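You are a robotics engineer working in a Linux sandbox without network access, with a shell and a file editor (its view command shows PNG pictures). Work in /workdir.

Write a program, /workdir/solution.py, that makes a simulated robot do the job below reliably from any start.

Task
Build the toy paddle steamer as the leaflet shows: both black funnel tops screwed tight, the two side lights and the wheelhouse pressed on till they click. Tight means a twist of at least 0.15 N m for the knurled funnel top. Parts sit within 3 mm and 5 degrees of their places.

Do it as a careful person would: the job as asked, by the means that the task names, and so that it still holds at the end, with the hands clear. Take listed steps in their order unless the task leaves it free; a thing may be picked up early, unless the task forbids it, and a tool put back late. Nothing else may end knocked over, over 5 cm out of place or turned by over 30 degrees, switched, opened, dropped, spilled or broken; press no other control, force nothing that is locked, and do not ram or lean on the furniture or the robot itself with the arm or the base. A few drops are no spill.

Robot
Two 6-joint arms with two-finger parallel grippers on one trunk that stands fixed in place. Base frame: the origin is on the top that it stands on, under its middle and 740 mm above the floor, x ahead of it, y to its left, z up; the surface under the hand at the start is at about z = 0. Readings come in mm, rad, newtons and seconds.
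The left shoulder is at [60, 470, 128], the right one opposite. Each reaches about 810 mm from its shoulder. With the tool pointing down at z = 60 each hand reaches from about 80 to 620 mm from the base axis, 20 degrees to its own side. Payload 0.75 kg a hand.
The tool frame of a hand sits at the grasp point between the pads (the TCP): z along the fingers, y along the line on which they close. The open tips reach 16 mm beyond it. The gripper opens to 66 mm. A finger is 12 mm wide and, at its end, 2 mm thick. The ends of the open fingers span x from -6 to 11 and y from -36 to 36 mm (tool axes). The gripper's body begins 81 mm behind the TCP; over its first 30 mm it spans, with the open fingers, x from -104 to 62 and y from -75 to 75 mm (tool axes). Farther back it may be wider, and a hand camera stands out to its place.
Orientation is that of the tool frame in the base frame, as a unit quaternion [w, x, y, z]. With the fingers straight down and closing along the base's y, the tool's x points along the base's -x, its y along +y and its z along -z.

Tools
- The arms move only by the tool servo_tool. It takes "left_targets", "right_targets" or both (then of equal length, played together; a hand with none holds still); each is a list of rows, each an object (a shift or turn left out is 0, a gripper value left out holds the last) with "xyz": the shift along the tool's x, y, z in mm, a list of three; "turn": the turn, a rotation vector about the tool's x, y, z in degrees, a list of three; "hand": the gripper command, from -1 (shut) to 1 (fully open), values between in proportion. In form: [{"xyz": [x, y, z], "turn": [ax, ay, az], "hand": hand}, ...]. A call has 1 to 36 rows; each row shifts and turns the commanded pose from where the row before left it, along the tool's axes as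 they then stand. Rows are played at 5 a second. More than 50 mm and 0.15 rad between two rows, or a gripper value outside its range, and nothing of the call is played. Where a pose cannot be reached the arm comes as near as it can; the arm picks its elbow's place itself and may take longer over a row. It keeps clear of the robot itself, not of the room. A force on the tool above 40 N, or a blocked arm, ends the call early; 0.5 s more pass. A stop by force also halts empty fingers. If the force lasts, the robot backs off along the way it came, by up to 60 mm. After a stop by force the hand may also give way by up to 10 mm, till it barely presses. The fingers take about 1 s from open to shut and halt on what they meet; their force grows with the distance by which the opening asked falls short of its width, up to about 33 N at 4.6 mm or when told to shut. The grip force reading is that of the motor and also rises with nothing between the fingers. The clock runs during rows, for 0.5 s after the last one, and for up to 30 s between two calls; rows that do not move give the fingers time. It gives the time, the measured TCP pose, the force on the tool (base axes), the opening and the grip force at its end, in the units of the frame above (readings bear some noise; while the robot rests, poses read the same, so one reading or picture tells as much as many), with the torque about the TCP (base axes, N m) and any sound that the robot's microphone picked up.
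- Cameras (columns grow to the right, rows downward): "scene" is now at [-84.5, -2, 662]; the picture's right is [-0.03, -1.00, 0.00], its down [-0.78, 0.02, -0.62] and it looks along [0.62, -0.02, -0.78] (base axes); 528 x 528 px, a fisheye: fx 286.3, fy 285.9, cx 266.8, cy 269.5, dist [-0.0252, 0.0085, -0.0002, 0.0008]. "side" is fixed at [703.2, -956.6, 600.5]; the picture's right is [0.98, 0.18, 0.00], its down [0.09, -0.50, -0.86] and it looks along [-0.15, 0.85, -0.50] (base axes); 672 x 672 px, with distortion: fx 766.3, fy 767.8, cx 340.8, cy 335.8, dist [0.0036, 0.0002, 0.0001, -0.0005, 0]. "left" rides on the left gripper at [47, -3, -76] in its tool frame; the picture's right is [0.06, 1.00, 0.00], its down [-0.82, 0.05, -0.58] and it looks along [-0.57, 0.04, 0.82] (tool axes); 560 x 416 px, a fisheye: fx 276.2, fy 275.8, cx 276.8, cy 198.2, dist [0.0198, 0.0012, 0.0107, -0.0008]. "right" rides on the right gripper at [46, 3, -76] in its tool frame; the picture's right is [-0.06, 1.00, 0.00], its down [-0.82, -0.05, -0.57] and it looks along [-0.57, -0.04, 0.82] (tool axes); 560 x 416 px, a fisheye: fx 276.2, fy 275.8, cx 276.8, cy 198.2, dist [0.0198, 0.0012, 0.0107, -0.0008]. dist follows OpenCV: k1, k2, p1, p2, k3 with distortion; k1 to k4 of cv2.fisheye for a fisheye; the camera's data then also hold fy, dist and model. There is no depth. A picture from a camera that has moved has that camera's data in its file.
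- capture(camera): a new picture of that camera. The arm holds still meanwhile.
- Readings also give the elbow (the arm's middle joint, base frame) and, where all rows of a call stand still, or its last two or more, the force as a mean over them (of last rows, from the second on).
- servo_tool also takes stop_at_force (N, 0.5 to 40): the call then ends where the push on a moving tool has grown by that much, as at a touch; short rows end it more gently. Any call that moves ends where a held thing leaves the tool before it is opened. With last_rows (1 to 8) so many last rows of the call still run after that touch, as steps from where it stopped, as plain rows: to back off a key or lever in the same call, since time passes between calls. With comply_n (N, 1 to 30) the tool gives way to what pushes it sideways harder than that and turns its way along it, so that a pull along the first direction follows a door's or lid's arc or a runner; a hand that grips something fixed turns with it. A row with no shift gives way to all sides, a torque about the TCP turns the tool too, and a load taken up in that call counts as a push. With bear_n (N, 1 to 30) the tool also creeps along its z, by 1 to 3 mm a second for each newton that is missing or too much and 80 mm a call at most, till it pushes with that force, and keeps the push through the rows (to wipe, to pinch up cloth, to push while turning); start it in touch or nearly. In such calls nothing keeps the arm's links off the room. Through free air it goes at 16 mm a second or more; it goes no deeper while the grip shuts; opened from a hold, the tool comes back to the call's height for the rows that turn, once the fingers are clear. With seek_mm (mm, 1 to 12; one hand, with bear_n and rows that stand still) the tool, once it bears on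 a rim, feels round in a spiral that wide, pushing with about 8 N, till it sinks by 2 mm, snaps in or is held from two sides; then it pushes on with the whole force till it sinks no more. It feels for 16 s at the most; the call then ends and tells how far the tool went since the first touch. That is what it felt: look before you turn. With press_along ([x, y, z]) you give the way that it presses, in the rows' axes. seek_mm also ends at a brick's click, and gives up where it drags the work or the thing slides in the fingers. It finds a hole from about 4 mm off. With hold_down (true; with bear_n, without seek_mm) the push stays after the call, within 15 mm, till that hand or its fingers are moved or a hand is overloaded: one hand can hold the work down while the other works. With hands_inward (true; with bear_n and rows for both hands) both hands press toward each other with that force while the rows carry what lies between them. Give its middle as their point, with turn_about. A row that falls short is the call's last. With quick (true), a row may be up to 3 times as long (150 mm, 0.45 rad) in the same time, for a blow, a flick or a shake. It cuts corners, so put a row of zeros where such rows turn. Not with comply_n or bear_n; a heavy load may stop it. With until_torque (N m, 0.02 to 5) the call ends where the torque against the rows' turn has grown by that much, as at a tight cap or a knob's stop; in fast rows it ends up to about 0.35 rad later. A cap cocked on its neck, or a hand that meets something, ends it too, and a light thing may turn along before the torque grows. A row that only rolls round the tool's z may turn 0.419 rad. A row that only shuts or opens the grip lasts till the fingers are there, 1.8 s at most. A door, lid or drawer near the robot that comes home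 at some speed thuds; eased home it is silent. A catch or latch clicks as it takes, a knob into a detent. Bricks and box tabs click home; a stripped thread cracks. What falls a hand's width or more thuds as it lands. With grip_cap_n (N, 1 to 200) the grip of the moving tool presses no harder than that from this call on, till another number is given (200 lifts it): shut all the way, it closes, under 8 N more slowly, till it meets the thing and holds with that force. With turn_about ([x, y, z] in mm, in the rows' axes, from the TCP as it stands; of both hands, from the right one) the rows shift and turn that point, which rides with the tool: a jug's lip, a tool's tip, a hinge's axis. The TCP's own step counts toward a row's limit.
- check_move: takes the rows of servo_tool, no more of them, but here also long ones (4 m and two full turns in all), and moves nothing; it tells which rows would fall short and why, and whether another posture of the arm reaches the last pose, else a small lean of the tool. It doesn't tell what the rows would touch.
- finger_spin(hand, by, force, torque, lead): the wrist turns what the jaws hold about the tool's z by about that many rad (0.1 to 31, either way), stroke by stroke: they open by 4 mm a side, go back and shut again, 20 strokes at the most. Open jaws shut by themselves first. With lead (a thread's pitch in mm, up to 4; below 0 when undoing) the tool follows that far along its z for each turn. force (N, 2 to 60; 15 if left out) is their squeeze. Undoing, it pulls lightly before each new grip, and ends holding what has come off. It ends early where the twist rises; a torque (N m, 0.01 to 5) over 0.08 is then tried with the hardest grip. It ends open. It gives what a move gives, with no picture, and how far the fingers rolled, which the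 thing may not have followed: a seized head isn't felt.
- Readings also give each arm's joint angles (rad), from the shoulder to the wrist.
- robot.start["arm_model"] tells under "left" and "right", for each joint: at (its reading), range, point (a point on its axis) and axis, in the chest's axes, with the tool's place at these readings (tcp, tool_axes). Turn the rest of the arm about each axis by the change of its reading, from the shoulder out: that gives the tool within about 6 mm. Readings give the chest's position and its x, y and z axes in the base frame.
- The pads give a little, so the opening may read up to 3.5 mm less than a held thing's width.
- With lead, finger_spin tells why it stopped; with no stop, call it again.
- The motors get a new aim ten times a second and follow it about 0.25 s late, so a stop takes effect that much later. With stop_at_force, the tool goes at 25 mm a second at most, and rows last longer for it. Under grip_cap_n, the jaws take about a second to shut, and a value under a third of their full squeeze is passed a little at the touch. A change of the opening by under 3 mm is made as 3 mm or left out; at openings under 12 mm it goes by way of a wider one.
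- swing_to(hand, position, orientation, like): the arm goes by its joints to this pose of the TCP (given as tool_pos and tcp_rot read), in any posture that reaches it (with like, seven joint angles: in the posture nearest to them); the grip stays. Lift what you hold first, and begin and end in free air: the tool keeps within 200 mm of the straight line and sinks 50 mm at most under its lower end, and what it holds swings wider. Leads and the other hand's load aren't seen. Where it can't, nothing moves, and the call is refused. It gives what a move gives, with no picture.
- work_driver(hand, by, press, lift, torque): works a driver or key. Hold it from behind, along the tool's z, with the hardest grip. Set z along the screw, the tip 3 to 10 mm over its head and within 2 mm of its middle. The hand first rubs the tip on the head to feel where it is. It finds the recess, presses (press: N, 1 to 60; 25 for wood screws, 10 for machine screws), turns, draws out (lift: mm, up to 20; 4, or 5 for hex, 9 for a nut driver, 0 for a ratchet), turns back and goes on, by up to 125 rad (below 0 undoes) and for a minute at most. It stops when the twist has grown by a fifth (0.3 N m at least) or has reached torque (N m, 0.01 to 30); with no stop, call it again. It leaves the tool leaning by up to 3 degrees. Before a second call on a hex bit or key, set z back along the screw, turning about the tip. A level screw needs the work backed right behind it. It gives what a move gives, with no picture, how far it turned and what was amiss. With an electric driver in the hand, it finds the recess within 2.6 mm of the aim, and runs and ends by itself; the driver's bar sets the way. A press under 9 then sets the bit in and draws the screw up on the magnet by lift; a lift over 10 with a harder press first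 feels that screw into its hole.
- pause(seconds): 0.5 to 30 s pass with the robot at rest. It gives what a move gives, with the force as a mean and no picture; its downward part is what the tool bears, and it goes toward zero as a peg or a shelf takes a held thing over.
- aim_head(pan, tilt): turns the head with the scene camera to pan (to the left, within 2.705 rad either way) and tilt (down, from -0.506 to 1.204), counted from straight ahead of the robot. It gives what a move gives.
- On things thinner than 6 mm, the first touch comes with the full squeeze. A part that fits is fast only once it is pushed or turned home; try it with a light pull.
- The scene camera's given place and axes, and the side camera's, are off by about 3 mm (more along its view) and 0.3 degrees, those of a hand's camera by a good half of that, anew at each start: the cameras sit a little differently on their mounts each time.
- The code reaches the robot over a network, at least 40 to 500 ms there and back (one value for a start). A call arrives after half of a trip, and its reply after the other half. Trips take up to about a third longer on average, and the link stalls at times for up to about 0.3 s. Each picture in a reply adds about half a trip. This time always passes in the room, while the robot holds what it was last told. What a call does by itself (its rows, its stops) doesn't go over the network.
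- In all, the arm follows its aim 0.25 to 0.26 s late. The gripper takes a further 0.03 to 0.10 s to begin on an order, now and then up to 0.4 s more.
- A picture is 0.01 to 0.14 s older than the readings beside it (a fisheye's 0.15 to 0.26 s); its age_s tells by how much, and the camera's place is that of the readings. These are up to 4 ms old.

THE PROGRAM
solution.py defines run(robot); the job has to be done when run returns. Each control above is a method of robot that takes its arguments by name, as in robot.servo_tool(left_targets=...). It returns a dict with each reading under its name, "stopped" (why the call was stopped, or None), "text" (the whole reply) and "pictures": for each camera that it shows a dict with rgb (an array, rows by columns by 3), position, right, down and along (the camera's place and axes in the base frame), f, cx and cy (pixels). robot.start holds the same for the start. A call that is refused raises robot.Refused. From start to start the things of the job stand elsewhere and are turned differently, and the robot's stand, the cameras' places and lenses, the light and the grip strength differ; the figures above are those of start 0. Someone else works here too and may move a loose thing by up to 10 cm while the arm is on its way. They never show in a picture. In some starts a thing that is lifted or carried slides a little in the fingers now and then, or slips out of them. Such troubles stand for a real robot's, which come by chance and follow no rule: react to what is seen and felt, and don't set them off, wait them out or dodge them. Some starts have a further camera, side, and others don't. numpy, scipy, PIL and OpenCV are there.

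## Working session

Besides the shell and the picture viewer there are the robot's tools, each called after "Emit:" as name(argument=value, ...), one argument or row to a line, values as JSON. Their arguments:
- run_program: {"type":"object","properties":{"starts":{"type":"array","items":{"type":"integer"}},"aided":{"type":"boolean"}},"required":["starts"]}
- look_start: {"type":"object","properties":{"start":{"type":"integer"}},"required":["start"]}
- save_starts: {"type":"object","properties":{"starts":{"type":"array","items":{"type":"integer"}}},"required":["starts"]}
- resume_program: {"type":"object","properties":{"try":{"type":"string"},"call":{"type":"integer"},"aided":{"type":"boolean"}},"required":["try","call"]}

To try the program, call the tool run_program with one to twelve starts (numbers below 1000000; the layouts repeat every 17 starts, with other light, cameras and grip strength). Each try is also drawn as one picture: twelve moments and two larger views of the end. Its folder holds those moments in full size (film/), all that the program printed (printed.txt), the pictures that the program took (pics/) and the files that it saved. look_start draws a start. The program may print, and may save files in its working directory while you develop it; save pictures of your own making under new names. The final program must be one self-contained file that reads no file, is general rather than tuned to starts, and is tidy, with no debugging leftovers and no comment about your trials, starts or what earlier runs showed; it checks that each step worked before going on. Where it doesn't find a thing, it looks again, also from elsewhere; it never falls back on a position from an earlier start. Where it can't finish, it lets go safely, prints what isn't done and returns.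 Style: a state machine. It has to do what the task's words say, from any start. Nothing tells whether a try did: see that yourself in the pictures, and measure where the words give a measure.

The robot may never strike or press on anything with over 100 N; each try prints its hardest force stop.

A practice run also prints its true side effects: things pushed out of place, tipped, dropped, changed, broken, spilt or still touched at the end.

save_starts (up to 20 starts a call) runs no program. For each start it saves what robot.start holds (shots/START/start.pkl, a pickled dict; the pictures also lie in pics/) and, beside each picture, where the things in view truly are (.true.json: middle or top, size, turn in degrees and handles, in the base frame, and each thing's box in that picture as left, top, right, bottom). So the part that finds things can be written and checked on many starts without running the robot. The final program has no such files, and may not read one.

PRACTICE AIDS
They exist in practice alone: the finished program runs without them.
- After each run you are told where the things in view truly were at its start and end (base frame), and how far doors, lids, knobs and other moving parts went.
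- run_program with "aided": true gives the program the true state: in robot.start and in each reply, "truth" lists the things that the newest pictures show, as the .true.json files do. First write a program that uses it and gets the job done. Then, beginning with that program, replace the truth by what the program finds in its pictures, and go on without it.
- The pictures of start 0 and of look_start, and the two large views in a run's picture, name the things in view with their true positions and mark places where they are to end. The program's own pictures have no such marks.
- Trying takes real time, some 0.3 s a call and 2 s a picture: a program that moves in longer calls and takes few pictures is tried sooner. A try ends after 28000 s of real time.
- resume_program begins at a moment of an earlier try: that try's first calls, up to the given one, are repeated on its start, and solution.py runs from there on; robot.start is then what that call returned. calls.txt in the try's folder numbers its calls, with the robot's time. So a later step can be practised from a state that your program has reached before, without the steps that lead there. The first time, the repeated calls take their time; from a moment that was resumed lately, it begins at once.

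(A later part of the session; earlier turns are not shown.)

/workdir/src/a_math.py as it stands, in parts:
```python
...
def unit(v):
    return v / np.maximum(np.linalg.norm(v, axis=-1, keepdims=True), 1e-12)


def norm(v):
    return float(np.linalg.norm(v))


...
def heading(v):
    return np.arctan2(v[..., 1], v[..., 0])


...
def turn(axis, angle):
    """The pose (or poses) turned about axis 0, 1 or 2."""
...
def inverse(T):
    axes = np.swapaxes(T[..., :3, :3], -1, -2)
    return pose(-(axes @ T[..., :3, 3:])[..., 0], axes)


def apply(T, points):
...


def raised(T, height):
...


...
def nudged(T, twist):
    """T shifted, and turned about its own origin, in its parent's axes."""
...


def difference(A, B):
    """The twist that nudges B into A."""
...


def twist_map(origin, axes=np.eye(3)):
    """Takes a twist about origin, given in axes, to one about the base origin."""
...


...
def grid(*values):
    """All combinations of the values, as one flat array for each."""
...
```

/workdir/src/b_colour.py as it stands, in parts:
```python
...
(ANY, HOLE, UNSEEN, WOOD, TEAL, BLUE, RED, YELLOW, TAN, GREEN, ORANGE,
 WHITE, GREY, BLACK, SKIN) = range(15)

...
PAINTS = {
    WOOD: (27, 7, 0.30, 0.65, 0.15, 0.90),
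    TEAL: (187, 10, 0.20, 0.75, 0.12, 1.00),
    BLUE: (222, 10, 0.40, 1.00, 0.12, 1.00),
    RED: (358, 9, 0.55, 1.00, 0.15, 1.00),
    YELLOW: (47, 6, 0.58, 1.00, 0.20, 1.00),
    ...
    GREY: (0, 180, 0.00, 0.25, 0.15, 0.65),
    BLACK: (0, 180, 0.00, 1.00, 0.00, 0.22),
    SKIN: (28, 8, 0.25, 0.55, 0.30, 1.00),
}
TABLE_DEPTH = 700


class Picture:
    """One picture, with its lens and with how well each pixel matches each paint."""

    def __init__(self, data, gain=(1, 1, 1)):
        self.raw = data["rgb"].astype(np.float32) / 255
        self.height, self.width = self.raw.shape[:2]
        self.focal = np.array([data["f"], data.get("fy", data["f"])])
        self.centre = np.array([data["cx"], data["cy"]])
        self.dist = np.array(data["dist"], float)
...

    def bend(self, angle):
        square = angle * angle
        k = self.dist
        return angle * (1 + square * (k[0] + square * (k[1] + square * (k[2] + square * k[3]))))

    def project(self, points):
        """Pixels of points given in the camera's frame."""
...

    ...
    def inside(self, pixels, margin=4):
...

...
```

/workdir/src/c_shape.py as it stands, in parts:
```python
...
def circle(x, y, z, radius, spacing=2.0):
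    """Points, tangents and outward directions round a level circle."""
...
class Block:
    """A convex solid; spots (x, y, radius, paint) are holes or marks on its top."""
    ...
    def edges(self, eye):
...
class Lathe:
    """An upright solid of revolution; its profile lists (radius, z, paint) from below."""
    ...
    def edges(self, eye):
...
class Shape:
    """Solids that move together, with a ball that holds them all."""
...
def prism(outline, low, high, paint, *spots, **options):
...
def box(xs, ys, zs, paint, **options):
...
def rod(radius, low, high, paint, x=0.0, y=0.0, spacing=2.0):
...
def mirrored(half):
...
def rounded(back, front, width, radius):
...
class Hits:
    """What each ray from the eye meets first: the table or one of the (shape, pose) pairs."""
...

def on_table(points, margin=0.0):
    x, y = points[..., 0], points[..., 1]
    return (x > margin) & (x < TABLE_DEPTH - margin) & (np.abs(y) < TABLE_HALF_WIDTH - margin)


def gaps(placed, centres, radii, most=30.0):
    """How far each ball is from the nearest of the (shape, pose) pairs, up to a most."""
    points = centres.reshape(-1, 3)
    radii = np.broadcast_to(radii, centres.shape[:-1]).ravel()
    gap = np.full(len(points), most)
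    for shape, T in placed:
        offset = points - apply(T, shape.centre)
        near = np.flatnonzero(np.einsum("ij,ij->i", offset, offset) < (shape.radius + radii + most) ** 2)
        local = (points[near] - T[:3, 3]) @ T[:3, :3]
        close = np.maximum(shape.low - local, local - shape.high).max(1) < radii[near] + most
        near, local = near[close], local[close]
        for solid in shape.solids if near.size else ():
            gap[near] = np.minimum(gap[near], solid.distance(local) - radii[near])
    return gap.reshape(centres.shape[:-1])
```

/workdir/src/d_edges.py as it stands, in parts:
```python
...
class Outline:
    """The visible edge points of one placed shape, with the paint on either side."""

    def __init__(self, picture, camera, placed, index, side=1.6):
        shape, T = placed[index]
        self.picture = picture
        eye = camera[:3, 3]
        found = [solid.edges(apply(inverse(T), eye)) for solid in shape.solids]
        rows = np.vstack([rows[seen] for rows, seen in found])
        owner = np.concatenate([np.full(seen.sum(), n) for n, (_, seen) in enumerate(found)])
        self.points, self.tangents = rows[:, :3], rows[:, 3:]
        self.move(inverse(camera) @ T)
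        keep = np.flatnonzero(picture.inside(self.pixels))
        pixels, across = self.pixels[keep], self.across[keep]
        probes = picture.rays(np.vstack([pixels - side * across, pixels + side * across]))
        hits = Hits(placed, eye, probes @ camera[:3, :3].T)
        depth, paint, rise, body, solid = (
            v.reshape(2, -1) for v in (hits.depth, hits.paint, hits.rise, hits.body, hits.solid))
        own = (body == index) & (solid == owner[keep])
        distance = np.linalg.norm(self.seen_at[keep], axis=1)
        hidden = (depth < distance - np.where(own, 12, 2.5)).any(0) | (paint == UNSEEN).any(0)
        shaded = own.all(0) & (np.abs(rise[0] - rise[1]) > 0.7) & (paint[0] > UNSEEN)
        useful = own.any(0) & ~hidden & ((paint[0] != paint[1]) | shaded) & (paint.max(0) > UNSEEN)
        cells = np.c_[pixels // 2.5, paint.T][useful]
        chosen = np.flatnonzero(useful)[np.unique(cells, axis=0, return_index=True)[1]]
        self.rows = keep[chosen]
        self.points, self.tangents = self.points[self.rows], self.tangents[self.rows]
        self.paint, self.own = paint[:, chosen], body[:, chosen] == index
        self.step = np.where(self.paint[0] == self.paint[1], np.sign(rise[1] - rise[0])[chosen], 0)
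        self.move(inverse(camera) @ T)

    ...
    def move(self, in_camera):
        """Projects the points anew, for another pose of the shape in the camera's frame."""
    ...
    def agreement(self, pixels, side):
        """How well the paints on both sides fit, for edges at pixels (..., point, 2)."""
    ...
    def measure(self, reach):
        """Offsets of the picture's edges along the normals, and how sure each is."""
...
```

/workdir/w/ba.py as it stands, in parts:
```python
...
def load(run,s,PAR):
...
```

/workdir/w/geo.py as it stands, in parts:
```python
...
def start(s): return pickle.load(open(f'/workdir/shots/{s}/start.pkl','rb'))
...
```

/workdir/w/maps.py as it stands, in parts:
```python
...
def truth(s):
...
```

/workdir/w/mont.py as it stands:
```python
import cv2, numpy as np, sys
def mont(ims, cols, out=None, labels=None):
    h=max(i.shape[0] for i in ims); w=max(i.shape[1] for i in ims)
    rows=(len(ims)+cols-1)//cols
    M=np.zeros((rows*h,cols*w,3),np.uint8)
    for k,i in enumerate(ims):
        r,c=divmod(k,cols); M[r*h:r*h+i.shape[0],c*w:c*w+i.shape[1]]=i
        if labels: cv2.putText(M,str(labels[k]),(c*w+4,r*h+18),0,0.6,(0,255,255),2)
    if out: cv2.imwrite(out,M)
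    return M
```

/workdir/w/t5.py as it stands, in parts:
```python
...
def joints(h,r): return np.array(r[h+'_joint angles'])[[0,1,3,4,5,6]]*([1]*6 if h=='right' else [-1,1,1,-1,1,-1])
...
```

View /workdir/w/t.png

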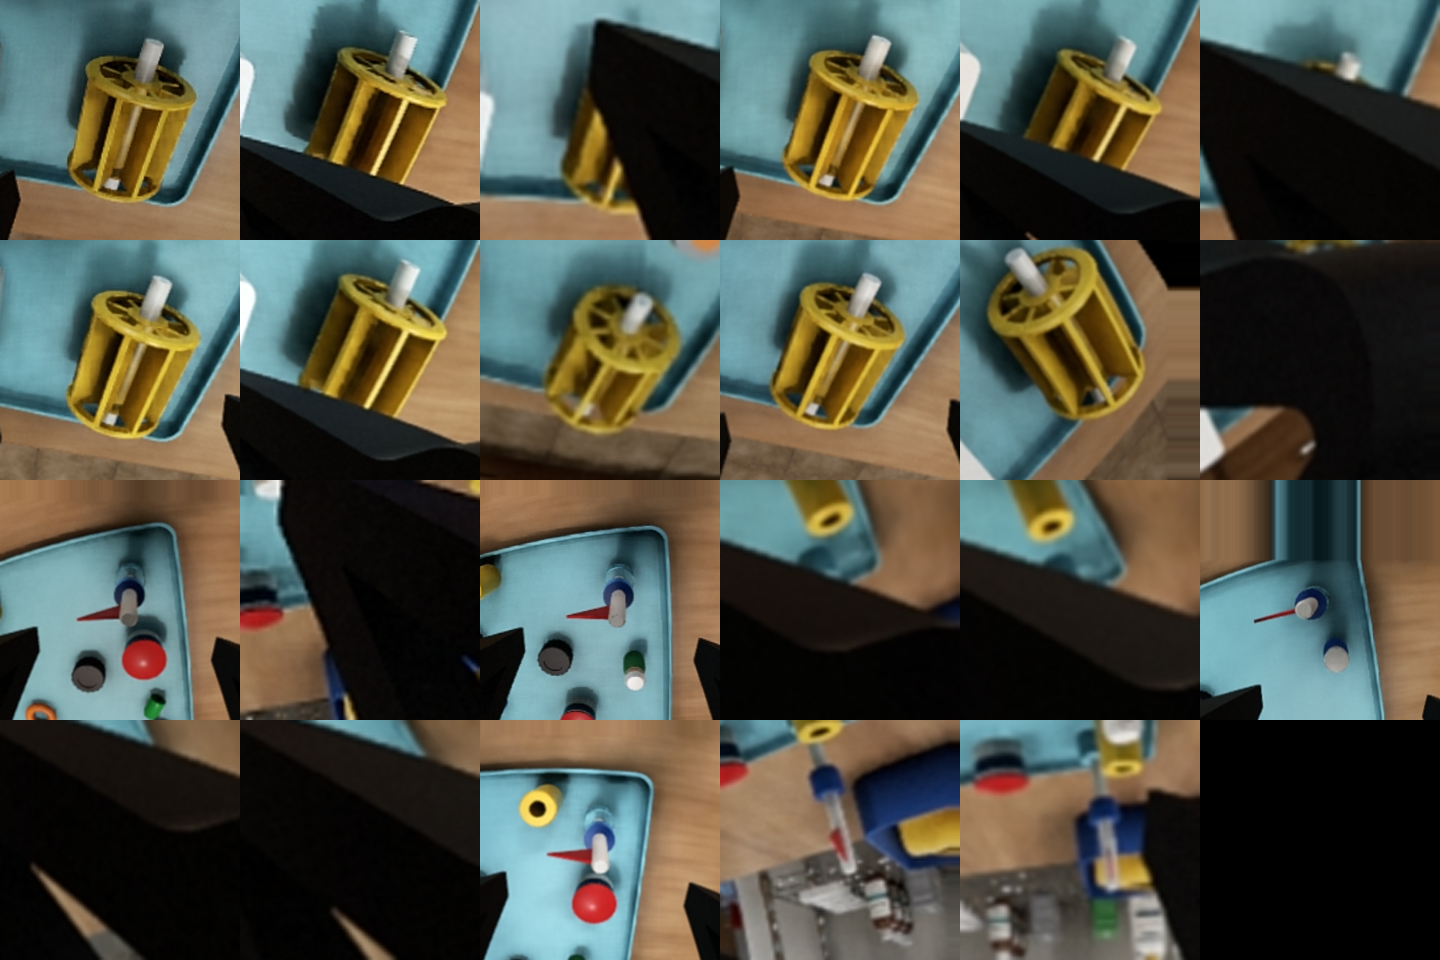

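```bash
cd /workdir/src; python - <<'E'
import re
s=open('b_colour.py').read()
s=s.replace(""" WHITE, GREY, BLACK, SKIN) = range(15)""",""" WHITE, GREY, PALE, BLACK, SKIN) = range(16)""")
s=s.replace("""    BLACK: (0, 180,""","""    PALE: (0, 180, 0.00, 0.25, 0.15, 1.00),
    BLACK: (0, 180,""")
s=s.replace("TABLE_DEPTH = 700\n","""USUAL_COLOURS = {WOOD: (0.562, 0.41, 0.275), TEAL: (0.414, 0.60, 0.63)}
TABLE_DEPTH, TABLE_HALF_WIDTH = 700, 780
""")
a=s.index('class Picture');b=s.index('    def bend')
s=s[:a]+'''def paint_matches(rgb, paints):
    """How well each pixel fits each of the paints, from 0 to 1."""
    hue, saturation, value = cv2.split(cv2.cvtColor(rgb, cv2.COLOR_RGB2HSV))
    grain = 0.012 / (value + 0.01)
    hue_blur, saturation_blur = 3 + 60 * grain / (saturation + 0.05), 0.06 + grain
    match = np.zeros((SKIN + 1,) + hue.shape, np.float32)
    for paint in paints:
        middle, leeway, pale, vivid, dark, bright = PAINTS[paint]
        off = (np.maximum(180 - np.abs(np.abs(hue - middle) - 180) - leeway, 0) / hue_blur) ** 2
        off += (np.maximum(np.maximum(pale - saturation, saturation - vivid), 0) / saturation_blur) ** 2
        off += (np.maximum(dark - value, 0) / (0.2 * dark + 0.001)) ** 2
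        if bright < 1:
            off += (np.maximum(value - bright, 0) / 0.07) ** 2
        match[paint] = np.exp(-0.5 * np.minimum(off, 30))
    return match


class Picture:
    """One picture, with its lens and with how well each pixel matches each paint."""

    def __init__(self, data):
        self.raw = cv2.GaussianBlur(data["rgb"].astype(np.float32) / 255, (0, 0), 0.6)
        self.height, self.width = self.raw.shape[:2]
        self.focal = np.array([data["f"], data.get("fy", data["f"])])
        self.centre = np.array([data["cx"], data["cy"]])
        self.dist = np.array(data["dist"], float)
        self.read_pose = camera_pose(data)
        self.rgb = self.match = None

    def balance(self, camera, gain):
        """Sets the gain that gives table and trays their usual colours, and returns it."""
        u, v = grid(np.arange(4, self.width, 6), np.arange(4, self.height, 6))
        rays = self.rays(np.c_[u, v]) @ camera[:3, :3].T
        floor = camera[:3, 3] - rays * (camera[2, 3] / np.minimum(rays[:, 2:], -1e-6))
        samples = self.raw[v, u][on_table(floor, 20) & (self.raw[v, u].max(1) < 0.98)]
        for _ in range(3 if len(samples) else 0):
            match = paint_matches(samples[None] * np.float32(gain), USUAL_COLOURS)[:, 0]
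            ratios = np.vstack([np.log(usual / (samples[match[paint] > 0.2] + 0.005))
                                for paint, usual in USUAL_COLOURS.items()])
            if len(ratios) > 150:
                gain = np.exp(np.median(ratios - ratios[:, 1:2], 0) + np.median(ratios[:, 1]))
        self.rgb = self.raw * np.float32(gain)
        self.match = paint_matches(self.rgb, PAINTS)
        return gain

'''+s[b:]
s=s.replace('''def paint_matches''','''def on_table(points, margin=0.0):
    x, y = points[..., 0], points[..., 1]
    return (x > margin) & (x < TABLE_DEPTH - margin) & (np.abs(y) < TABLE_HALF_WIDTH - margin)


def camera_pose(data):
    u, _, vt = np.linalg.svd(np.array([data["right"], data["down"], data["along"]], float).T)
    return pose(data["position"], u @ vt)


def paint_matches''',1)
open('b_colour.py','w').write(s)
s=open('c_shape.py').read()
a=s.index('def on_table');b=s.index('def gaps')
s=s[:a]+s[b:]
open('c_shape.py','w').write(s)
s=open('d_edges.py').read()
s=s.replace("def __init__(self, picture, camera, placed, index, side=1.6):","def __init__(self, picture, camera, placed, index, spacing=2.5, side=1.6):")
s=s.replace("""        keep = np.flatnonzero(picture.inside(self.pixels))
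""","""        keep = np.flatnonzero(picture.inside(self.pixels))
        direction = heading(self.across[keep]) % np.pi // 0.8
        cells = (self.pixels[keep] // spacing) @ [4, 4000] + direction
        keep = keep[np.unique(cells, return_index=True)[1]] if spacing > 3 else keep
""")
s=s.replace("""        cells = np.c_[pixels // 2.5, paint.T][useful]
        chosen = np.flatnonzero(useful)[np.unique(cells, axis=0, return_index=True)[1]]
        self.rows = keep[chosen]
        self.points, self.tangents = self.points[self.rows], self.tangents[self.rows]
""","""        cells = (pixels // spacing) @ [256, 256000] + paint.T @ [1, 16]
        chosen = np.flatnonzero(useful)[np.unique(cells[useful], return_index=True)[1]]
        self.rows = keep[chosen]
        self.points, self.tangents = self.points[self.rows], self.tangents[self.rows]
""")
open('d_edges.py','w').write(s)
E
cat > e_parts.py <<'E'


# ---------------------------------------------------------------------------
# The toy's parts (x toward the bow, z up), how they rest and how to hold them
# ---------------------------------------------------------------------------

DOWN = turn(1, np.pi)
SPINS = turn(2, rad(np.arange(0, 360, 15)))
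HALF_TURNS = turn(2, np.array([0, np.pi]))
NO_TURN = np.eye(4)[None]
PAD_MIDDLE = 2.5


class Kind:
    """A sort of thing: its shape, and the patch of paint (middle, area) that gives it away.

    A pinch is (x, z, width, dislike); depth is how far along the fingers it lies.
    """

    def __init__(self, shape, paint=ANY, patch=(0, 0, 0), area=0, pinches=(), depth=13,
                 spins=None, rests=(), rough=0.15):
        self.shape, self.paint, self.patch, self.area, self.rough = shape, paint, np.array(patch, float), area, rough
        self.round = spins is None and bool(pinches)
        self.same = SPINS if self.round else NO_TURN
        self.rests = [raised(T, -apply(T, shape.points)[:, 2].min()) for T in rests or [np.eye(4)]]
        self.depth = depth
        if pinches:
            spins = NO_TURN if spins is None else spins
            tilts = rad(np.arange(-140, 141, 10) if self.round else np.arange(-60, 61, 10))
            pinch, spin, tilt = grid(np.arange(len(pinches)), np.arange(len(spins)), tilts)
            x, z, self.widths, self.dislikes = np.array(pinches, float)[pinch].T
            self.grips = (pose(np.c_[x, 0 * x, z]) @ spins[spin] @ turn(1, -tilt) @ DOWN
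                          @ pose((-PAD_MIDDLE, 0, -depth)))
        cells = shape.points // 9
        self.probes = shape.points[np.unique(cells, axis=0, return_index=True)[1]]


UPRIGHT, LYING, INVERTED = np.eye(4), turn(1, np.pi / 2), turn(1, np.pi)
ROD_X, ROD_TOP = 28, 134.5
ROD_HOLES = [(-ROD_X, 0, 4.9, HOLE), (ROD_X, 0, 4.9, HOLE)]
BOILER_HOLE = (0, 0, 14.7, HOLE)


def hull_shape():
    plan = np.array(mirrored([(-88, 50), (75, 50), (95, 48), (117, 42.7), (140, 33.1), (156, 23.3),
                              (165, 16.3), (174.8, 0)]))
    inset = np.c_[np.where(plan[:, 0] > 150, 1, -1 * (plan[:, 0] < 0)), np.sign(plan[:, 1])]
    solids = [prism(plan, 20.4, 33, BLUE, BOILER_HOLE, (57, 40, 9.3, RED), (57, -40, 9.3, GREEN)),
              prism(plan - inset, 0, 30, RED)]
    for side in (-1, 1):
        fork = (side * 28.4, side * 41.6)
        solids += [box((-143, -88), fork, (8.2, 22), RED), box((-143, -134.5), fork, (22, 32.5), RED),
                   box((-123, -88), fork, (22, 32.5), RED), rod(3.1, 33, 42, WHITE, 57, side * 40),
                   Lathe([(0, 33, WHITE), (4.55, 33, WHITE), (4.55, 123, WHITE), (4, 124, WHITE),
                          (4, ROD_TOP - 1, WHITE), (3, ROD_TOP, WHITE), (0, ROD_TOP, WHITE)], side * ROD_X, 0, 3)]
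    return Shape(*solids)


def deck_shape():
    plan = mirrored([(-82.2, 29.2), (110, 29.2), (124, 27.9), (135, 23.8), (147, 16.6), (154, 9.8), (158.8, 0)])
    socket = Lathe([(0, 8, TAN), (7.6, 8, TAN), (7.6, 27.4, TAN), (4.3, 27.4, TAN), (0, 27.4, HOLE)], 139.3)
    return Shape(prism(plan, 0, 8, TAN, BOILER_HOLE, *ROD_HOLES), socket,
                 rod(3, 8, 15.7, TAN, -69), rod(3, 8, 15.7, TAN, 108))


def tray_shape(x, y):
    walls = [box((12 - x, x - 12), (side * y, side * (y - 3)), (1, 13.1), TEAL, spacing=7) for side in (-1, 1)]
    walls += [box((side * x, side * (x - 3)), (12 - y, y - 12), (1, 13.1), TEAL, spacing=7) for side in (-1, 1)]
    return Shape(prism(rounded(-x, x, y, 12), 0, 4, TEAL, spacing=7), *walls)


def lathe(*profile, spacing=2.0):
    return Shape(Lathe(profile, spacing=spacing))


def flat_pinches(places, middle, z, width):
    return [(x, z, width, ((x - middle) / 45) ** 2) for x in places]


def light_kind(paint):
    shape = lathe((0, 0, HOLE), (3.5, 0, HOLE), (7.9, 0, paint), (7.9, 15, paint), (5.8, 21.7, paint),
                  (0, 22.8, paint), spacing=1.5)
    return Kind(shape, paint, (0, 0, 11), 300, [(0, 10, 16, 0)], rests=[UPRIGHT, LYING])


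def figure_kind(paint, cap):
    shape = lathe((0, 0, paint), (9.25, 0, paint), (9.25, 14.4, paint), (7.2, 24, paint), (8, 26.5, SKIN),
                  (8, 32, SKIN), (8.4, 32.1, WHITE), (cap, 37.5, WHITE), (0, 37.5, WHITE))
    return Kind(shape, paint, (0, 0, 11), 280, [(0, 13, 18.5, 0), (0, 33, 16.5, 1.5)], rests=[UPRIGHT, LYING])


def mast_shape():
    pole = Lathe([(0, 0, WHITE), (4, 0, WHITE), (4, 45.5, WHITE), (8.8, 45.5, BLUE), (8.8, 57.7, BLUE),
                  (4, 57.7, BLUE), (4, 99, WHITE), (3, 100, WHITE), (0, 100, WHITE)])
    flag = [(x, y, z) for x, z in ((-3, 78), (-3, 96), (-28, 87)) for y in (-0.5, 0.5)]
    return Shape(pole, Block(flag, RED, spacing=2))


HULL = Kind(hull_shape(), BLUE, (30, 0, 32), 20000)
BOILER = Kind(lathe((0, 0, GREY), (13.8, 0, GREY), (13.8, 35.5, GREY), (10.8, 41, GREY), (6.1, 41, GREY),
                    (0, 41, ORANGE)), GREY, (0, 0, 21), 950, [(0, 31, 28, 0)], rests=[UPRIGHT, LYING])
WHEEL = Kind(Shape(rod(23.2, -24.7, 24.7, YELLOW, spacing=3), rod(4.1, 24.7, 41, WHITE), rod(4.1, -41, -24.7, WHITE)),
             YELLOW, (0, 0, 0), 2200, [(0, 0, 46, 0)], depth=3, rests=[LYING], rough=0.3)
DECK = Kind(deck_shape(), TAN, (35, 0, 7), 11000, flat_pinches(range(-60, 106, 15), 35, 3.5, 58.4), 15, HALF_TURNS)
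CABIN = Kind(Shape(prism(rounded(-46.2, 88.1, 23.2, 6), 0, 34, WHITE, BOILER_HOLE, *ROD_HOLES)),
             WHITE, (23, 0, 25), 6500, flat_pinches(range(-30, 76, 15), 25, 22, 46.4), 13, HALF_TURNS)
ROOF = Kind(Shape(prism(rounded(-52, 94.1, 28, 7.7), 0, 7.2, BLUE, *ROD_HOLES), rod(3.8, 7.2, 17.3, BLUE, 72)),
            BLUE, (21, 0, 6), 7500, flat_pinches(range(-30, 76, 15), 21, 3.0, 56), 15, HALF_TURNS)
FUNNEL = Kind(lathe((0, 0, HOLE), (5, 0, HOLE), (11.8, 0, YELLOW), (11.8, 39, YELLOW), (10.8, 40, YELLOW),
                    (5, 40, YELLOW), (0, 40, HOLE)),
              YELLOW, (0, 0, 20), 800, [(0, 24, 23.6, 0)], rests=[UPRIGHT, LYING])
TOP = Kind(lathe((0, 0, BLACK), (14.25, 0, BLACK), (14.25, 14.5, BLACK), (13.2, 15.5, BLACK), (0, 15.5, BLACK)),
           BLACK, (0, 0, 8), 720, [(0, 8, 28.5, 0)], rests=[UPRIGHT, LYING])
HOUSE = Kind(lathe((0, 0, WHITE), (16.4, 0, WHITE), (16.4, 11.7, WHITE), (16.4, 21.6, BLUE), (16.4, 24.2, WHITE),
                   (17.4, 24.2, RED), (17.4, 25.4, RED), (8.3, 29, RED), (0, 29.8, RED)),
             RED, (0, 0, 27), 780, [(0, 12, 32.8, 0)], rests=[UPRIGHT, LYING])
RING = Kind(lathe(*[(12.7 + 4.5 * np.sin(a), 4.5 - 4.5 * np.cos(a), ORANGE) for a in np.linspace(0, 2 * np.pi, 17)]),
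            ORANGE, (0, 0, 4.5), 650, [(0, 3.5, 34, 0)], depth=15)
MAST = Kind(mast_shape(), BLUE, (0, 0, 52), 250, [(0, 51, 17.6, 0), (0, 70, 8, 1.5)], spins=SPINS)
SMALL_TRAY = Kind(tray_shape(130.3, 100.2), TEAL, (0, 0, 5), 42000, rough=0.7)
BIG_TRAY = Kind(tray_shape(145, 133.2), TEAL, (0, 0, 5), 50000, rough=0.7)
EASEL = Kind(Shape(box((0, 188), (-210, 210), (0, 2), PALE, spacing=8),
                   Block([(x + t, y, z) for x, z in ((188, 0), (44, 260)) for t in (0, 3) for y in (-210, 210)],
                         PALE, spacing=8)), PALE, (70, 0, 2), 55000, rough=3)
BIN = Kind(Shape(box((-145, 145), (-115, 115), (0, 75), BLUE, spacing=12)), rough=5)

THINGS = {
    "hull": HULL, "big tray": BIG_TRAY, "small tray": SMALL_TRAY, "easel": EASEL, "left bin": BIN, "right bin": BIN,
    "boiler": BOILER, "paddle wheel": WHEEL, "deck": DECK, "cabin": CABIN, "roof": ROOF,
    "green light": light_kind(GREEN), "red light": light_kind(RED), "aft funnel": FUNNEL, "fore funnel": FUNNEL,
    "aft top": TOP, "fore top": TOP, "wheelhouse": HOUSE, "sailor": figure_kind(GREEN, 6.6),
    "captain": figure_kind(BLUE, 8.3), "life ring": RING, "mast": MAST,
}
E
cat > f_belief.py <<'E'


# ---------------------------------------------------------------------------
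# Belief: one Kalman filter over the arms' errors, the cameras and all things
# ---------------------------------------------------------------------------

class Belief:
    """The joint uncertainty of all frames; each frame keeps its own best guess."""

    def __init__(self):
        self.frames = []
        self.cov = np.zeros((0, 0))

    def enrol(self, frame):
        self.frames.append(frame)
        self.cov = np.pad(self.cov, (0, 6))
        return slice(len(self.cov) - 6, len(self.cov))

    def relative(self, thing, camera):
        """How the errors move a thing, about its own origin, in a camera's axes."""
        about = twist_map(thing.pose()[:3, 3], camera.pose()[:3, :3])
        return np.linalg.solve(about, thing.slope() - camera.slope())

    def learn(self, slope, noise, weight, pull):
        """Takes in a measurement of slope @ errors, given as information matrix and vector."""
        shared = self.cov @ slope.T
        gain = shared @ np.linalg.inv(np.eye(len(slope)) + weight @ (slope @ shared + noise))
        self.cov -= gain @ weight @ shared.T
        self.cov = (self.cov + self.cov.T) / 2
        change = gain @ pull
        for frame in self.frames:
            frame.nudge(change[frame.span])


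class Frame:
    """An uncertain pose, relative to a parent frame or to the robot's base."""

    def __init__(self, belief, parent=None, local=np.eye(4), sigma=0.0):
        self.belief, self.span = belief, belief.enrol(self)
        self.put(parent, local, sigma)

    def put(self, parent, local, sigma, axes=np.eye(3)):
        self.parent, self.local = parent, local
        self.belief.cov[self.span] = self.belief.cov[:, self.span] = 0
        self.loosen(sigma, axes)

    def loosen(self, sigma, axes=np.eye(3)):
        root = twist_map(np.zeros(3), axes) * sigma
        self.belief.cov[self.span, self.span] += root @ root.T

    def pose(self):
        return self.local if self.parent is None else self.parent.pose() @ self.local

    def slope(self):
        """How the errors move this frame, as a twist about the base origin."""
        above = np.eye(4) if self.parent is None else self.parent.pose()
        slope = np.zeros((6, len(self.belief.cov))) if self.parent is None else self.parent.slope()
        slope[:, self.span] = self.own_slope(above)
        return slope

    def own_slope(self, above):
        return twist_map(apply(above, self.local[:3, 3]), above[:3, :3])

    def nudge(self, change):
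        self.local = nudged(self.local, change)


class Thing(Frame):
    def __init__(self, belief, name, kind):
        super().__init__(belief)
        self.name, self.kind = name, kind
        self.found = False

    def placed(self):
        return self.kind.shape, self.pose()


def sigmas(shift, angle):
    return np.r_[np.broadcast_to(shift, 3), np.broadcast_to(angle, 3)].astype(float)
E
cat > g_arm.py <<'E'


# ---------------------------------------------------------------------------
# The arms: kinematics, bulk, and what is known of their errors
# ---------------------------------------------------------------------------

UPPER_ARM, FOREARM, HAND = np.array([59.5, 0, 300]), 300.0, 199.8
LOWEST = np.array([-2.2, -1.7, 0.45, -2.9, 0.3, -2.9])
HIGHEST = np.array([2.2, 1.17, 2.9, 2.9, 2.08, 2.9])
STIFFNESS = np.array([43, 265, 227, 10.4, 90, 10.4]) * 1000
WANDER = sigmas(0.5, 0.0018)
FULL_OPENING = 66.0


def chain(q):
    """The frames of the six joints and of the tool, from the shoulder."""
    frames, T = [], np.eye(4)
    links = [(0, 0, 0), (0, 0, 0), UPPER_ARM, (0, 0, FOREARM), (0, 0, 0), (0, 0, 0)]
    for joint, (axis, link) in enumerate(zip((2, 1, 1, 2, 1, 2), links)):
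        T = T @ pose(link) @ turn(axis, q[..., joint])
        frames.append(T)
    return frames + [T @ pose((0, 0, HAND))]


def joint_twists(frames):
    """Each joint's motion as a twist about the origin, one column for each."""
    axes = np.array([T[:3, axis] for T, axis in zip(frames, (2, 1, 1, 2, 1, 2))])
    return np.hstack([np.cross([T[:3, 3] for T in frames[:6]], axes), axes]).T


def solve(T):
    """Joint angles for tool poses given from the shoulder; the elbow is straight where they are too far."""
    wrist = T[..., :3, 3] - HAND * T[..., :3, 2]
    upper, crook = norm(UPPER_ARM), np.arctan2(UPPER_ARM[0], UPPER_ARM[2])
    bend = np.arccos(np.clip(((wrist ** 2).sum(-1) - upper ** 2 - FOREARM ** 2) / (2 * upper * FOREARM), -1, 1))
    swivel = heading(wrist)
    shoulder = (np.arctan2(np.hypot(wrist[..., 0], wrist[..., 1]), wrist[..., 2]) - crook
                - np.arctan2(FOREARM * np.sin(bend), upper + FOREARM * np.cos(bend)))
    M = turn(1, -shoulder - bend - crook) @ turn(2, -swivel) @ T
    return np.stack([swivel, shoulder, bend + crook, np.arctan2(M[..., 1, 2], M[..., 0, 2]),
                     np.arccos(np.clip(M[..., 2, 2], -1, 1)), np.arctan2(M[..., 2, 1], -M[..., 2, 0])], -1)


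# A finger's sections: (z, least x, most x, inner y, outer y), with y counted from the opening.
FINGER = np.array([(16, -2.2, 7.3, 0, 2), (-40, -23, 19.3, 5, 19.8), (-48, -27.5, 26, 7.4, 22), (-81, -22, 23, 8, 22)])
HAND_BOXES = [((-25, 22), (-75, 75), (-108, -81)), ((-38, 18), (-30, 30), (-170, -87)),
              ((-22, 22), (-32, 32), (-222, -170)), ((-114, -61), (-23, 23), (-139, -93)),
              ((-65, -35), (-12, 12), (-135, -112)), ((42, 62), (-10, 10), (-94, -74)),
              ((20, 50), (-10, 10), (-110, -88))]


def finger_blocks(side, opening, paint, margin):
    corners = [[(x, side * (y + opening / 2), z) for x in xs for y in ys] for z, xs, ys in
               ((row[0], row[1:3], row[3:]) for row in FINGER)]
    return [Block(corners[0] + corners[1], paint, margin=margin, spacing=2),
            Block(corners[1] + corners[2] + corners[3], paint, margin=margin)]


def hand_balls():
    """Balls (x, y, z, radius, side) that cover the hand; a side of +1 or -1 moves with that finger."""
    balls = []
    for z in (15.4, 10, 3, -6, -16, -27, -38, -48, -60, -72):
        low, high, inner, outer = (np.interp(-z, -FINGER[:, 0], FINGER[:, k]) for k in range(1, 5))
        radius = (outer - inner) / 2
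        for x in np.linspace(low + radius, high - radius, 2 if z > 5 else 4):
            balls += [(x, side * (inner + radius), z - max(0, z + radius - 16), radius, side) for side in (-1, 1)]
    for spans in HAND_BOXES:
        half = min(14, *((high - low) / 2 for low, high in spans))
        steps = [np.linspace(low + half, high - half, int((high - low) / (1.7 * half) + 0.3)) for low, high in spans]
        balls += [(*centre, 1.2 * half, 0) for centre in zip(*grid(*steps))]
    return np.array(balls)


BALLS = hand_balls()
PALM = Shape(*(box(*spans, UNSEEN, spacing=30) for spans in HAND_BOXES))
FINGERS = {side: Shape(*finger_blocks(side, 0, UNSEEN, 1.0)) for side in (-1, 1)}
LINK = Shape(rod(36, -30, 320, UNSEEN, spacing=30))
LINK_BALLS = np.outer(np.linspace(0, 300, 9), UP)
UPPER_LINK = turn(1, np.arctan2(UPPER_ARM[0], UPPER_ARM[2]))


def hand_centres(opening):
    """The balls' centres in the tool's frame, for one opening or for many."""
    return BALLS[:, :3] + np.multiply.outer(opening, np.outer(BALLS[:, 4], [0, 0.5, 0]))


class Joints(Frame):
    """The tool's pose from the shoulder: joint angles as read, plus unknown offsets."""

    def __init__(self, belief, base):
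        super().__init__(belief, base, sigma=np.array([0.025, 0.025, 0.03, 0.05, 0.05, 0.05]))
        self.read, self.offset = np.zeros(6), np.zeros(6)

    def own_slope(self, above):
        return joint_twists([above @ T for T in chain(self.read + self.offset)])

    def nudge(self, change):
        self.offset = self.offset + change
        self.local = chain(self.read + self.offset)[6]


class Arm:
    """Where an arm, its tool and its camera truly are; angles are counted as the motors read them."""

    def __init__(self, belief, name, start):
        self.name, self.side = name, 1 if name == "left" else -1
        self.shoulder = pose((60, 470 * self.side, 128))
        self.base = Frame(belief, None, self.shoulder, sigmas(5, 0.01))
        self.joints = Joints(belief, self.base)
        self.tool = Frame(belief, self.joints, sigma=WANDER)
        mount = inverse(self.read_pose(start)) @ camera_pose(start["pictures"][name])
        self.camera = Frame(belief, self.tool, mount, sigmas(2, 0.005))
        self.mount = mount
        self.held = None
        self.note(start)

    def read_pose(self, reply):
        w, x, y, z = reply[self.name + "_tcp_rot"]
        return pose(reply[self.name + "_tool_pos"], Rotation.from_quat([x, y, z, w]).as_matrix())

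    def note(self, reply):
        self.width = reply[self.name + "_width"]
        self.note_pose(self.read_pose(reply))

    def note_pose(self, read_pose):
        """Takes a new reading; what the arm's model misses is forgotten as the posture changes."""
        q = solve(inverse(self.shoulder) @ read_pose)
        kept = np.exp(-(norm(q - self.joints.read) / 0.5) ** 1.3)
        self.joints.read = q
        self.joints.nudge(0)
        tool, cov = self.tool, self.tool.belief.cov
        tool.local = nudged(np.eye(4), kept * difference(tool.local, np.eye(4)))
        cov[tool.span] *= kept
        cov[:, tool.span] *= kept
        tool.loosen(WANDER * np.sqrt(1 - kept ** 2))

    @property
    def q(self):
        return self.joints.read

    def angles(self, T):
        """The readings at which the tool truly has these poses."""
        return solve(inverse(self.base.local) @ T @ inverse(self.tool.local)) - self.joints.offset

    def frames(self, q):
        """The true frames of the upper arm, the forearm and the tool at these readings."""
        frames = chain(q + self.joints.offset)
        return [self.base.local @ T for T in (frames[1] @ UPPER_LINK, frames[2], frames[6] @ self.tool.local)]

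    def reaches(self, q):
        return ((q > LOWEST) & (q < HIGHEST)).all(-1) & (q[..., 2] + self.joints.offset[2] > 0.4)

    def placed(self):
        upper, fore, tool = self.frames(self.q)
        return [(LINK, upper), (LINK, fore), (PALM, tool)] + [
            (shape, tool @ pose((0, side * self.width / 2, 0))) for side, shape in FINGERS.items()]
E
cat > h_see.py <<'E'


# ---------------------------------------------------------------------------
# Seeing: fitting the things' shapes to a picture
# ---------------------------------------------------------------------------

GOOD_FIT = 0.36
FEWEST_EDGES = 12


class Fit:
    """The pose near a guess at which one of the placed shapes best fits a picture.

    Twists are about the shape's origin, in the camera's axes; cov says how far to search.
    """

    def __init__(self, picture, camera, placed, index, cov, prior=None):
        self.picture, self.camera, self.placed, self.index = picture, camera, list(placed), index
        self.shape, T = placed[index]
        self.guess = inverse(camera) @ T
        self.twist, self.score, self.count = np.zeros(6), 0.0, 0
        self.outline = self.trace(2.5)
        if len(self.outline) >= FEWEST_EDGES and self.blur(self.outline, cov) > 1.5:
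            self.search(cov)
            self.outline = self.trace(2.5)
        if len(self.outline) >= FEWEST_EDGES:
            self.refine(cov if prior is None else prior)

    def pose(self):
        return self.camera @ nudged(self.guess, self.twist)

    def trace(self, spacing):
        self.placed[self.index] = self.shape, self.pose()
        return Outline(self.picture, self.camera, self.placed, self.index, spacing)

    def slopes(self, outline):
        slopes = outline.slopes()
        return np.hstack([slopes, np.cross(outline.seen_at - self.guess[:3, 3] - self.twist[:3], slopes)])

    def blur(self, outline, cov):
        """How many pixels the edges may be off."""
        slopes = self.slopes(outline)
        return np.sqrt(np.percentile(((slopes @ cov) * slopes).sum(1), 80))

    def search(self, cov):
        """Narrows a cloud of poses down to those that have the right paints beside the edges."""
        random = np.random.default_rng(0)
        size = np.sqrt(self.outline.pixels.var(0).sum())
        outline = self.trace(size / 6) if size > 20 else self.outline
        weight, mean = np.linalg.inv(cov), np.zeros(6)
        for _ in range(9 if len(outline) else 0):
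            blur = self.blur(outline, cov)
            if blur < 0.9:
                break
            count = int(np.clip(100 + 900 * blur / size, 150, 900))
            twists = mean + random.standard_normal((count, 6)) @ np.linalg.cholesky(cov).T
            pixels = self.picture.project(apply(nudged(self.guess, twists), outline.points))
            side = max(1.8, min(0.6 * blur, 0.25 * size, 9))
            score = outline.agreement(pixels, side).mean(1) - 0.002 * ((twists @ weight) * twists).sum(1)
            best = twists[np.argsort(score)[-14:]]
            mean, cov = best.mean(0), np.cov(best.T) + 0.06 * cov
        self.twist = mean

    def refine(self, cov):
        """Draws the outline onto the picture's edges, allowing for a shape that looks a little fat or thin."""
        prior = np.pad(np.linalg.inv(cov), (0, 1))
        prior[6, 6] = 0.3 ** -2
        state = np.r_[self.twist, 0]
        for reach in (4, 3, 2.5, 2, 2):
            outline = self.outline
            offsets, sure = outline.measure(reach)
            slopes = np.c_[self.slopes(outline), outline.own[0] * 1.0 - outline.own[1]]
            wanted = offsets + slopes[:, :6] @ state[:6]
            for _ in range(2):
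                misfit = wanted - slopes @ state
                weighted = slopes.T * sure / (1 + (misfit / (0.45 * reach)) ** 2) ** 2 / 0.7 ** 2
                weight, pull = weighted @ slopes, weighted @ wanted
                state = np.linalg.solve(weight + prior, pull)
            self.twist = state[:6]
            outline.move(nudged(self.guess, self.twist))
        self.misfit, self.sure = wanted - slopes @ state, sure
        self.score, self.count = float(np.mean(sure * np.exp(-0.5 * self.misfit ** 2))), len(outline)
        fat = weight[:6, 6] / (weight[6, 6] + prior[6, 6])
        self.weight, self.pull = weight[:6, :6] - np.outer(fat, weight[6, :6]), pull[:6] - fat * pull[6]

    @property
    def good(self):
        return self.score > GOOD_FIT + 2.5 / max(self.count, 1)


class View:
    """A picture, the frame of the camera that took it, and what can be learnt from the two."""

    def __init__(self, world, camera, picture):
        self.world, self.camera, self.picture = world, camera, picture
        self.fits = {}

    def scene(self, thing):
        """The thing first, then all that may hide it or lie behind it."""
        return [thing.placed()] + self.world.placed(thing) + self.world.arm_shapes()

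    def size(self, thing):
        """Roughly how many pixels across a thing shows; 0 if it is out of view."""
        points = apply(inverse(self.camera.pose()) @ thing.pose(), thing.kind.probes)
        pixels = self.picture.project(points)
        pixels = pixels[self.picture.inside(pixels)]
        return np.sqrt(pixels.var(0).sum()) if len(pixels) > 3 else 0

    def follow(self, thing, cov=None):
        """Fits a thing near where it is believed to be, and learns from it if the fit is good."""
        belief = self.world.belief
        slope = belief.relative(thing, self.camera)
        distance = norm(thing.pose()[:3, 3] - self.camera.pose()[:3, 3])
        rough = thing.kind.rough + distance / 2000
        noise = np.diag(sigmas(rough, rough / max(thing.kind.shape.radius, 40)) ** 2)
        prior = slope @ belief.cov @ slope.T + noise
        fit = Fit(self.picture, self.camera.pose(), self.scene(thing), 0, 2 * prior if cov is None else cov, prior)
        if fit.good:
            belief.learn(slope, noise, fit.weight, fit.pull)
        self.fits[thing] = fit
        return fit.good

    def follow_all(self, things):
        sizes = {thing: self.size(thing) for thing in things if thing.found}
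        for thing in sorted(sizes, key=sizes.get, reverse=True):
            if sizes[thing] > 6:
                self.follow(thing)

    def saw(self, thing):
        return thing in self.fits and self.fits[thing].good

    def missed(self, thing):
        """Whether a thing should have shown well, but is not where it is believed to be."""
        return thing in self.fits and self.fits[thing].count > 30 and not self.fits[thing].good

    def blobs(self, paint):
        """Patches of a paint that nothing known accounts for, as (pixel count, rays), the largest first."""
        mask = cv2.morphologyEx(np.uint8(self.picture.match[paint] > 0.5), cv2.MORPH_OPEN, np.ones((2, 2), np.uint8))
        _, labels, stats, _ = cv2.connectedComponentsWithStats(mask)
        for label in np.argsort(-stats[1:, 4])[:25] + 1:
            v, u = np.nonzero(labels == label)
            if len(u) < 12:
                break
            sample = np.random.default_rng(0).choice(len(u), min(len(u), 150), replace=False)
            pixels = np.c_[u, v][sample]
            camera = self.camera.pose()
            rays = self.picture.rays(pixels) @ camera[:3, :3].T
            hits = Hits(self.world.placed() + self.world.arm_shapes(), camera[:3, 3], rays)
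            known = np.isin(hits.paint, (paint, UNSEEN, HOLE, PALE)) | ~self.picture.inside(pixels, 0)
            if known.mean() < 0.6 and rays[~known, 2].max() < -0.25:
                yield len(u) * (1 - known.mean()), rays[~known]

    def guesses(self, kind, count, rays):
        """Poses in which a kind of thing would make such a patch."""
        eye = self.camera.pose()[:3, 3]
        for rest in kind.rests:
            patch, floor = apply(rest, kind.patch), self.world.floor(eye - rays.mean(0) * eye[2] / rays[:, 2].mean())
            for _ in range(2):
                points = eye + rays * ((floor + patch[2] - eye[2]) / rays[:, 2:])
                middle = points.mean(0)
                floor = self.world.floor(middle)
            area = count * (norm(middle - eye) / self.picture.focal[0]) ** 2
            if not (0.2 < area / kind.area < 2.6 and on_table(middle)):
                continue
            along = heading(np.linalg.svd(points - middle, full_matrices=False)[2][0])
            turns = 1 if kind.round and abs(rest[2, 2]) > 0.5 else 2 if kind.area > 5000 else 8
            for yaw in along + np.arange(turns) * 2 * np.pi / turns:
                T = turn(2, yaw) @ rest
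                yield pose(middle - apply(T, kind.patch)) @ T

    def try_pose(self, thing, T, shift):
        """Fits a thing that lies somewhere near a pose."""
        to_camera = twist_map(np.zeros(3), self.camera.pose()[:3, :3].T)
        root = to_camera * resting_sigmas(thing.kind, T, shift)
        placed = [(thing.kind.shape, T)] + self.world.placed(thing) + self.world.arm_shapes()
        return Fit(self.picture, self.camera.pose(), placed, 0, root @ root.T)

    def adopt(self, thing, T):
        """Takes a thing to rest at about this pose, and fits it there."""
        thing.put(None, T, resting_sigmas(thing.kind, T, 50))
        root = twist_map(np.zeros(3), self.camera.pose()[:3, :3].T) * sigmas(0.3, 0.003)
        thing.found = self.follow(thing, root @ root.T)

    def discover(self, things):
        """Looks for things whose places are not known, the largest first."""
        for big in (True, False):
            for paint in dict.fromkeys(thing.kind.paint for thing in things):
                wanted = [thing for thing in things if thing.kind.paint == paint and (thing.kind.area > 2000) == big]
                for count, rays in self.blobs(paint) if any(not thing.found for thing in wanted) else ():
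                    kinds = {thing.kind: thing for thing in reversed(wanted) if not thing.found}
                    fits = [(self.try_pose(thing, T, 2 + 0.07 * kind.shape.radius), thing)
                            for kind, thing in kinds.items() for T in self.guesses(kind, count, rays)]
                    fits = [(fit, thing) for fit, thing in fits if fit.good and self.covers(fit, rays)]
                    if fits:
                        fit, thing = max(fits, key=lambda pair: pair[0].score)
                        self.adopt(thing, fit.pose())

    def covers(self, fit, rays):
        return (Hits([(fit.shape, fit.pose())], fit.camera[:3, 3], rays).body == 0).mean() > 0.7


def resting_sigmas(kind, T, shift):
    """How far a thing that rests on a floor may be from a guess."""
    yaw = 0.001 if kind.round and abs(T[2, 2]) > 0.7 else 0.1 if kind.area > 5000 else 0.3
    if kind in (DECK, ROOF):
        return sigmas((shift, shift, 5), (0.06, 0.06, yaw))
    if kind.round:
        return sigmas((shift, shift, 0.6), (0.02, 0.02, yaw))
    return sigmas((shift, shift, 0.3), (0.003, 0.003, yaw))
E
cat > i_world.py <<'E'


# ---------------------------------------------------------------------------
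# The world as the robot knows it
# ---------------------------------------------------------------------------

class World:
    def __init__(self, start):
        self.belief = Belief()
        self.arms = [Arm(self.belief, name, start) for name in ("left", "right")]
        self.head = Frame(self.belief, sigma=sigmas(3.5, 0.006))
        self.things = {name: Thing(self.belief, name, kind) for name, kind in THINGS.items()}
        self.hull = self.things["hull"]
        self.gains = {}

    def other(self, arm):
        return self.arms[self.arms[0] is arm]

    def known(self, *left_out):
        return [thing for thing in self.things.values() if thing.found and thing not in left_out]

    def placed(self, *left_out):
        return [thing.placed() for thing in self.known(*left_out)]

    def arm_shapes(self):
        return [pair for arm in self.arms for pair in arm.placed()]

    def floor(self, place):
        """The height of the table, tray or boat on which something at this place would lie."""
        below = [thing.placed() for thing in self.known()
                 if thing.kind in (SMALL_TRAY, BIG_TRAY, HULL) or thing.parent is self.hull]
        rays = unit(np.array([(x, y, -1000.0) for x in (-7, 0, 7) for y in (-7, 0, 7)]))
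        return np.median(1000 - np.minimum(Hits(below, np.r_[place[:2], 1000], rays).depth, 1000))

    def view(self, name, data):
        """Takes in a picture from the head's camera or a hand's."""
        picture = Picture(data)
        arm = next((arm for arm in self.arms if arm.name == name), None)
        if arm:
            arm.note_pose(picture.read_pose @ inverse(arm.mount))
            camera = arm.camera
        else:
            camera = self.head
            camera.put(None, picture.read_pose, sigmas(3.5, 0.006))
        self.gains[name] = picture.balance(camera.pose(), self.gains.get(name, np.ones(3)))
        return View(self, camera, picture)
E
cd ../w; cat > core.py <<'E'
import glob,os
for _f in sorted(glob.glob('/workdir/src/[a-z]_*.py')):
    exec(compile(open(_f).read(),os.path.basename(_f),'exec'))
np.set_printoptions(precision=2,suppress=True,linewidth=200)
def draw(view,k=2,fits=None):
    im=cv2.resize((np.clip(view.picture.rgb,0,1)[:,:,::-1]*255).astype(np.uint8),None,fx=k,fy=k,interpolation=cv2.INTER_CUBIC)
    for th,f in (fits or view.fits).items():
        if not f.count: continue
        for p,dd,ww in zip(f.outline.pixels,f.misfit,f.sure):
            cv2.circle(im,tuple(int(round(v*k+(k-1)/2)) for v in p),1,(0,0,255) if ww==0 else (0,255,0) if abs(dd)<.8 else (255,0,255),-1)
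        p=f.outline.pixels.mean(0)*k
        cv2.putText(im,f'{th.name[:9]} {f.score:.2f}',(int(p[0])+8,int(p[1])),0,.45,(0,255,255) if f.good else (0,0,255),1,cv2.LINE_AA)
    return im
E
cat > s1.py <<'E'
from core import *
import pickle,time,sys
from maps import truth
from mont import mont
ims=[]
for s in range(17):
    st=pickle.load(open(f'../shots/{s}/start.pkl','rb'));w=World(st);t=time.time()
    v=w.view('scene',st['pictures']['scene'])
    v.discover([w.things[n] for n in('hull','big tray','small tray','easel')])
    tr=[t for t in truth(s) if t['name']=='steamer hull'][0]
    print(s,round(time.time()-t,1),w.gains['scene'],[(th.name,round(f.score,2),th.pose()[:2,3].round(),round(np.degrees(heading(th.pose()[:3,0])))) for th,f in v.fits.items()],tr['centre'],tr['yaw'])
    ims.append(draw(v)[330:830,:])
mont(ims[:8],2,'t.png')
E
python s1.py
```

```text
0 0.7 [1.09 1.11 1.12] [('small tray', 0.7, array([551., 306.]), 180)] [524.0, -23.0, 68.0] 143.0
1 0.7 [0.96 0.96 0.96] [('hull', 0.44, array([537., -52.]), -156), ('small tray', 0.53, array([548., 312.]), 180)] [524.0, -70.0, 68.0] -157.0
2 0.6 [1.03 1.03 1.01] [('hull', 0.58, array([500., -88.]), -8), ('small tray', 0.65, array([558., 193.]), 0)] [510.0, -86.0, 68.0] -8.0
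3 0.6 [1.07 1.07 1.08] [('small tray', 0.65, array([562., 311.]), -1)] [528.0, -37.0, 68.0] -169.0
4 0.7 [1.04 1.06 1.05] [('hull', 0.47, array([524., -39.]), -42), ('small tray', 0.63, array([556., 294.]), 0)] [530.0, -45.0, 68.0] -43.0
5 0.7 [1.   1.01 1.03] [('small tray', 0.62, array([556., 199.]), 1)] [600.0, -97.0, 68.0] -68.0
6 0.7 [0.73 0.71 0.69] [('hull', 0.45, array([486., -14.]), 12), ('small tray', 0.54, array([562., 304.]), -180)] [492.0, -16.0, 68.0] 11.0
7 0.6 [1.07 1.19 1.24] [('hull', 0.51, array([487., -50.]), 86), ('small tray', 0.66, array([552., 299.]), 0)] [485.0, -34.0, 68.0] 86.0
8 0.5 [0.98 1.01 1.03] [('small tray', 0.63, array([552., 350.]), -180)] [509.0, 52.0, 68.0] 30.0
9 0.6 [1.08 1.08 1.06] [('hull', 0.51, array([481., 127.]), -19), ('small tray', 0.66, array([553., 399.]), 1)] [493.0, 121.0, 68.0] -19.0
10 0.6 [0.91 0.91 0.91] [('hull', 0.53, array([527., -45.]), 108), ('small tray', 0.59, array([550., 299.]), 177)] [526.0, -34.0, 68.0] 108.0
11 0.6 [0.98 1.03 1.07] [('hull', 0.62, array([557., -32.]), -25), ('small tray', 0.63, array([552., 345.]), -180)] [567.0, -39.0, 68.0] -25.0
12 0.6 [1.01 1.03 1.06] [('hull', 0.51, array([562., -13.]), -112), ('small tray', 0.61, array([540., 306.]), 0)] [550.0, -28.0, 68.0] -112.0
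13 0.5 [1.   0.98 0.94] [('hull', 0.48, array([478., -26.]), -99), ('small tray', 0.59, array([558., 254.]), 1)] [469.0, -45.0, 68.0] -99.0
14 0.6 [0.89 0.87 0.84] [('hull', 0.45, array([517., -66.]), -145), ('small tray', 0.46, array([ 500., -358.]), -90)] [503.0, -79.0, 68.0] -145.0
15 0.6 [1.04 1.03 1.04] [('hull', 0.39, array([515.,  36.]), -132), ('small tray', 0.58, array([554., 361.]), 1)] [499.0, 14.0, 68.0] -132.0
16 0.7 [1.06 1.08 1.15] [('small tray', 0.64, array([552., 197.]), 180)] [562.0, -90.0, 68.0] -31.0
```

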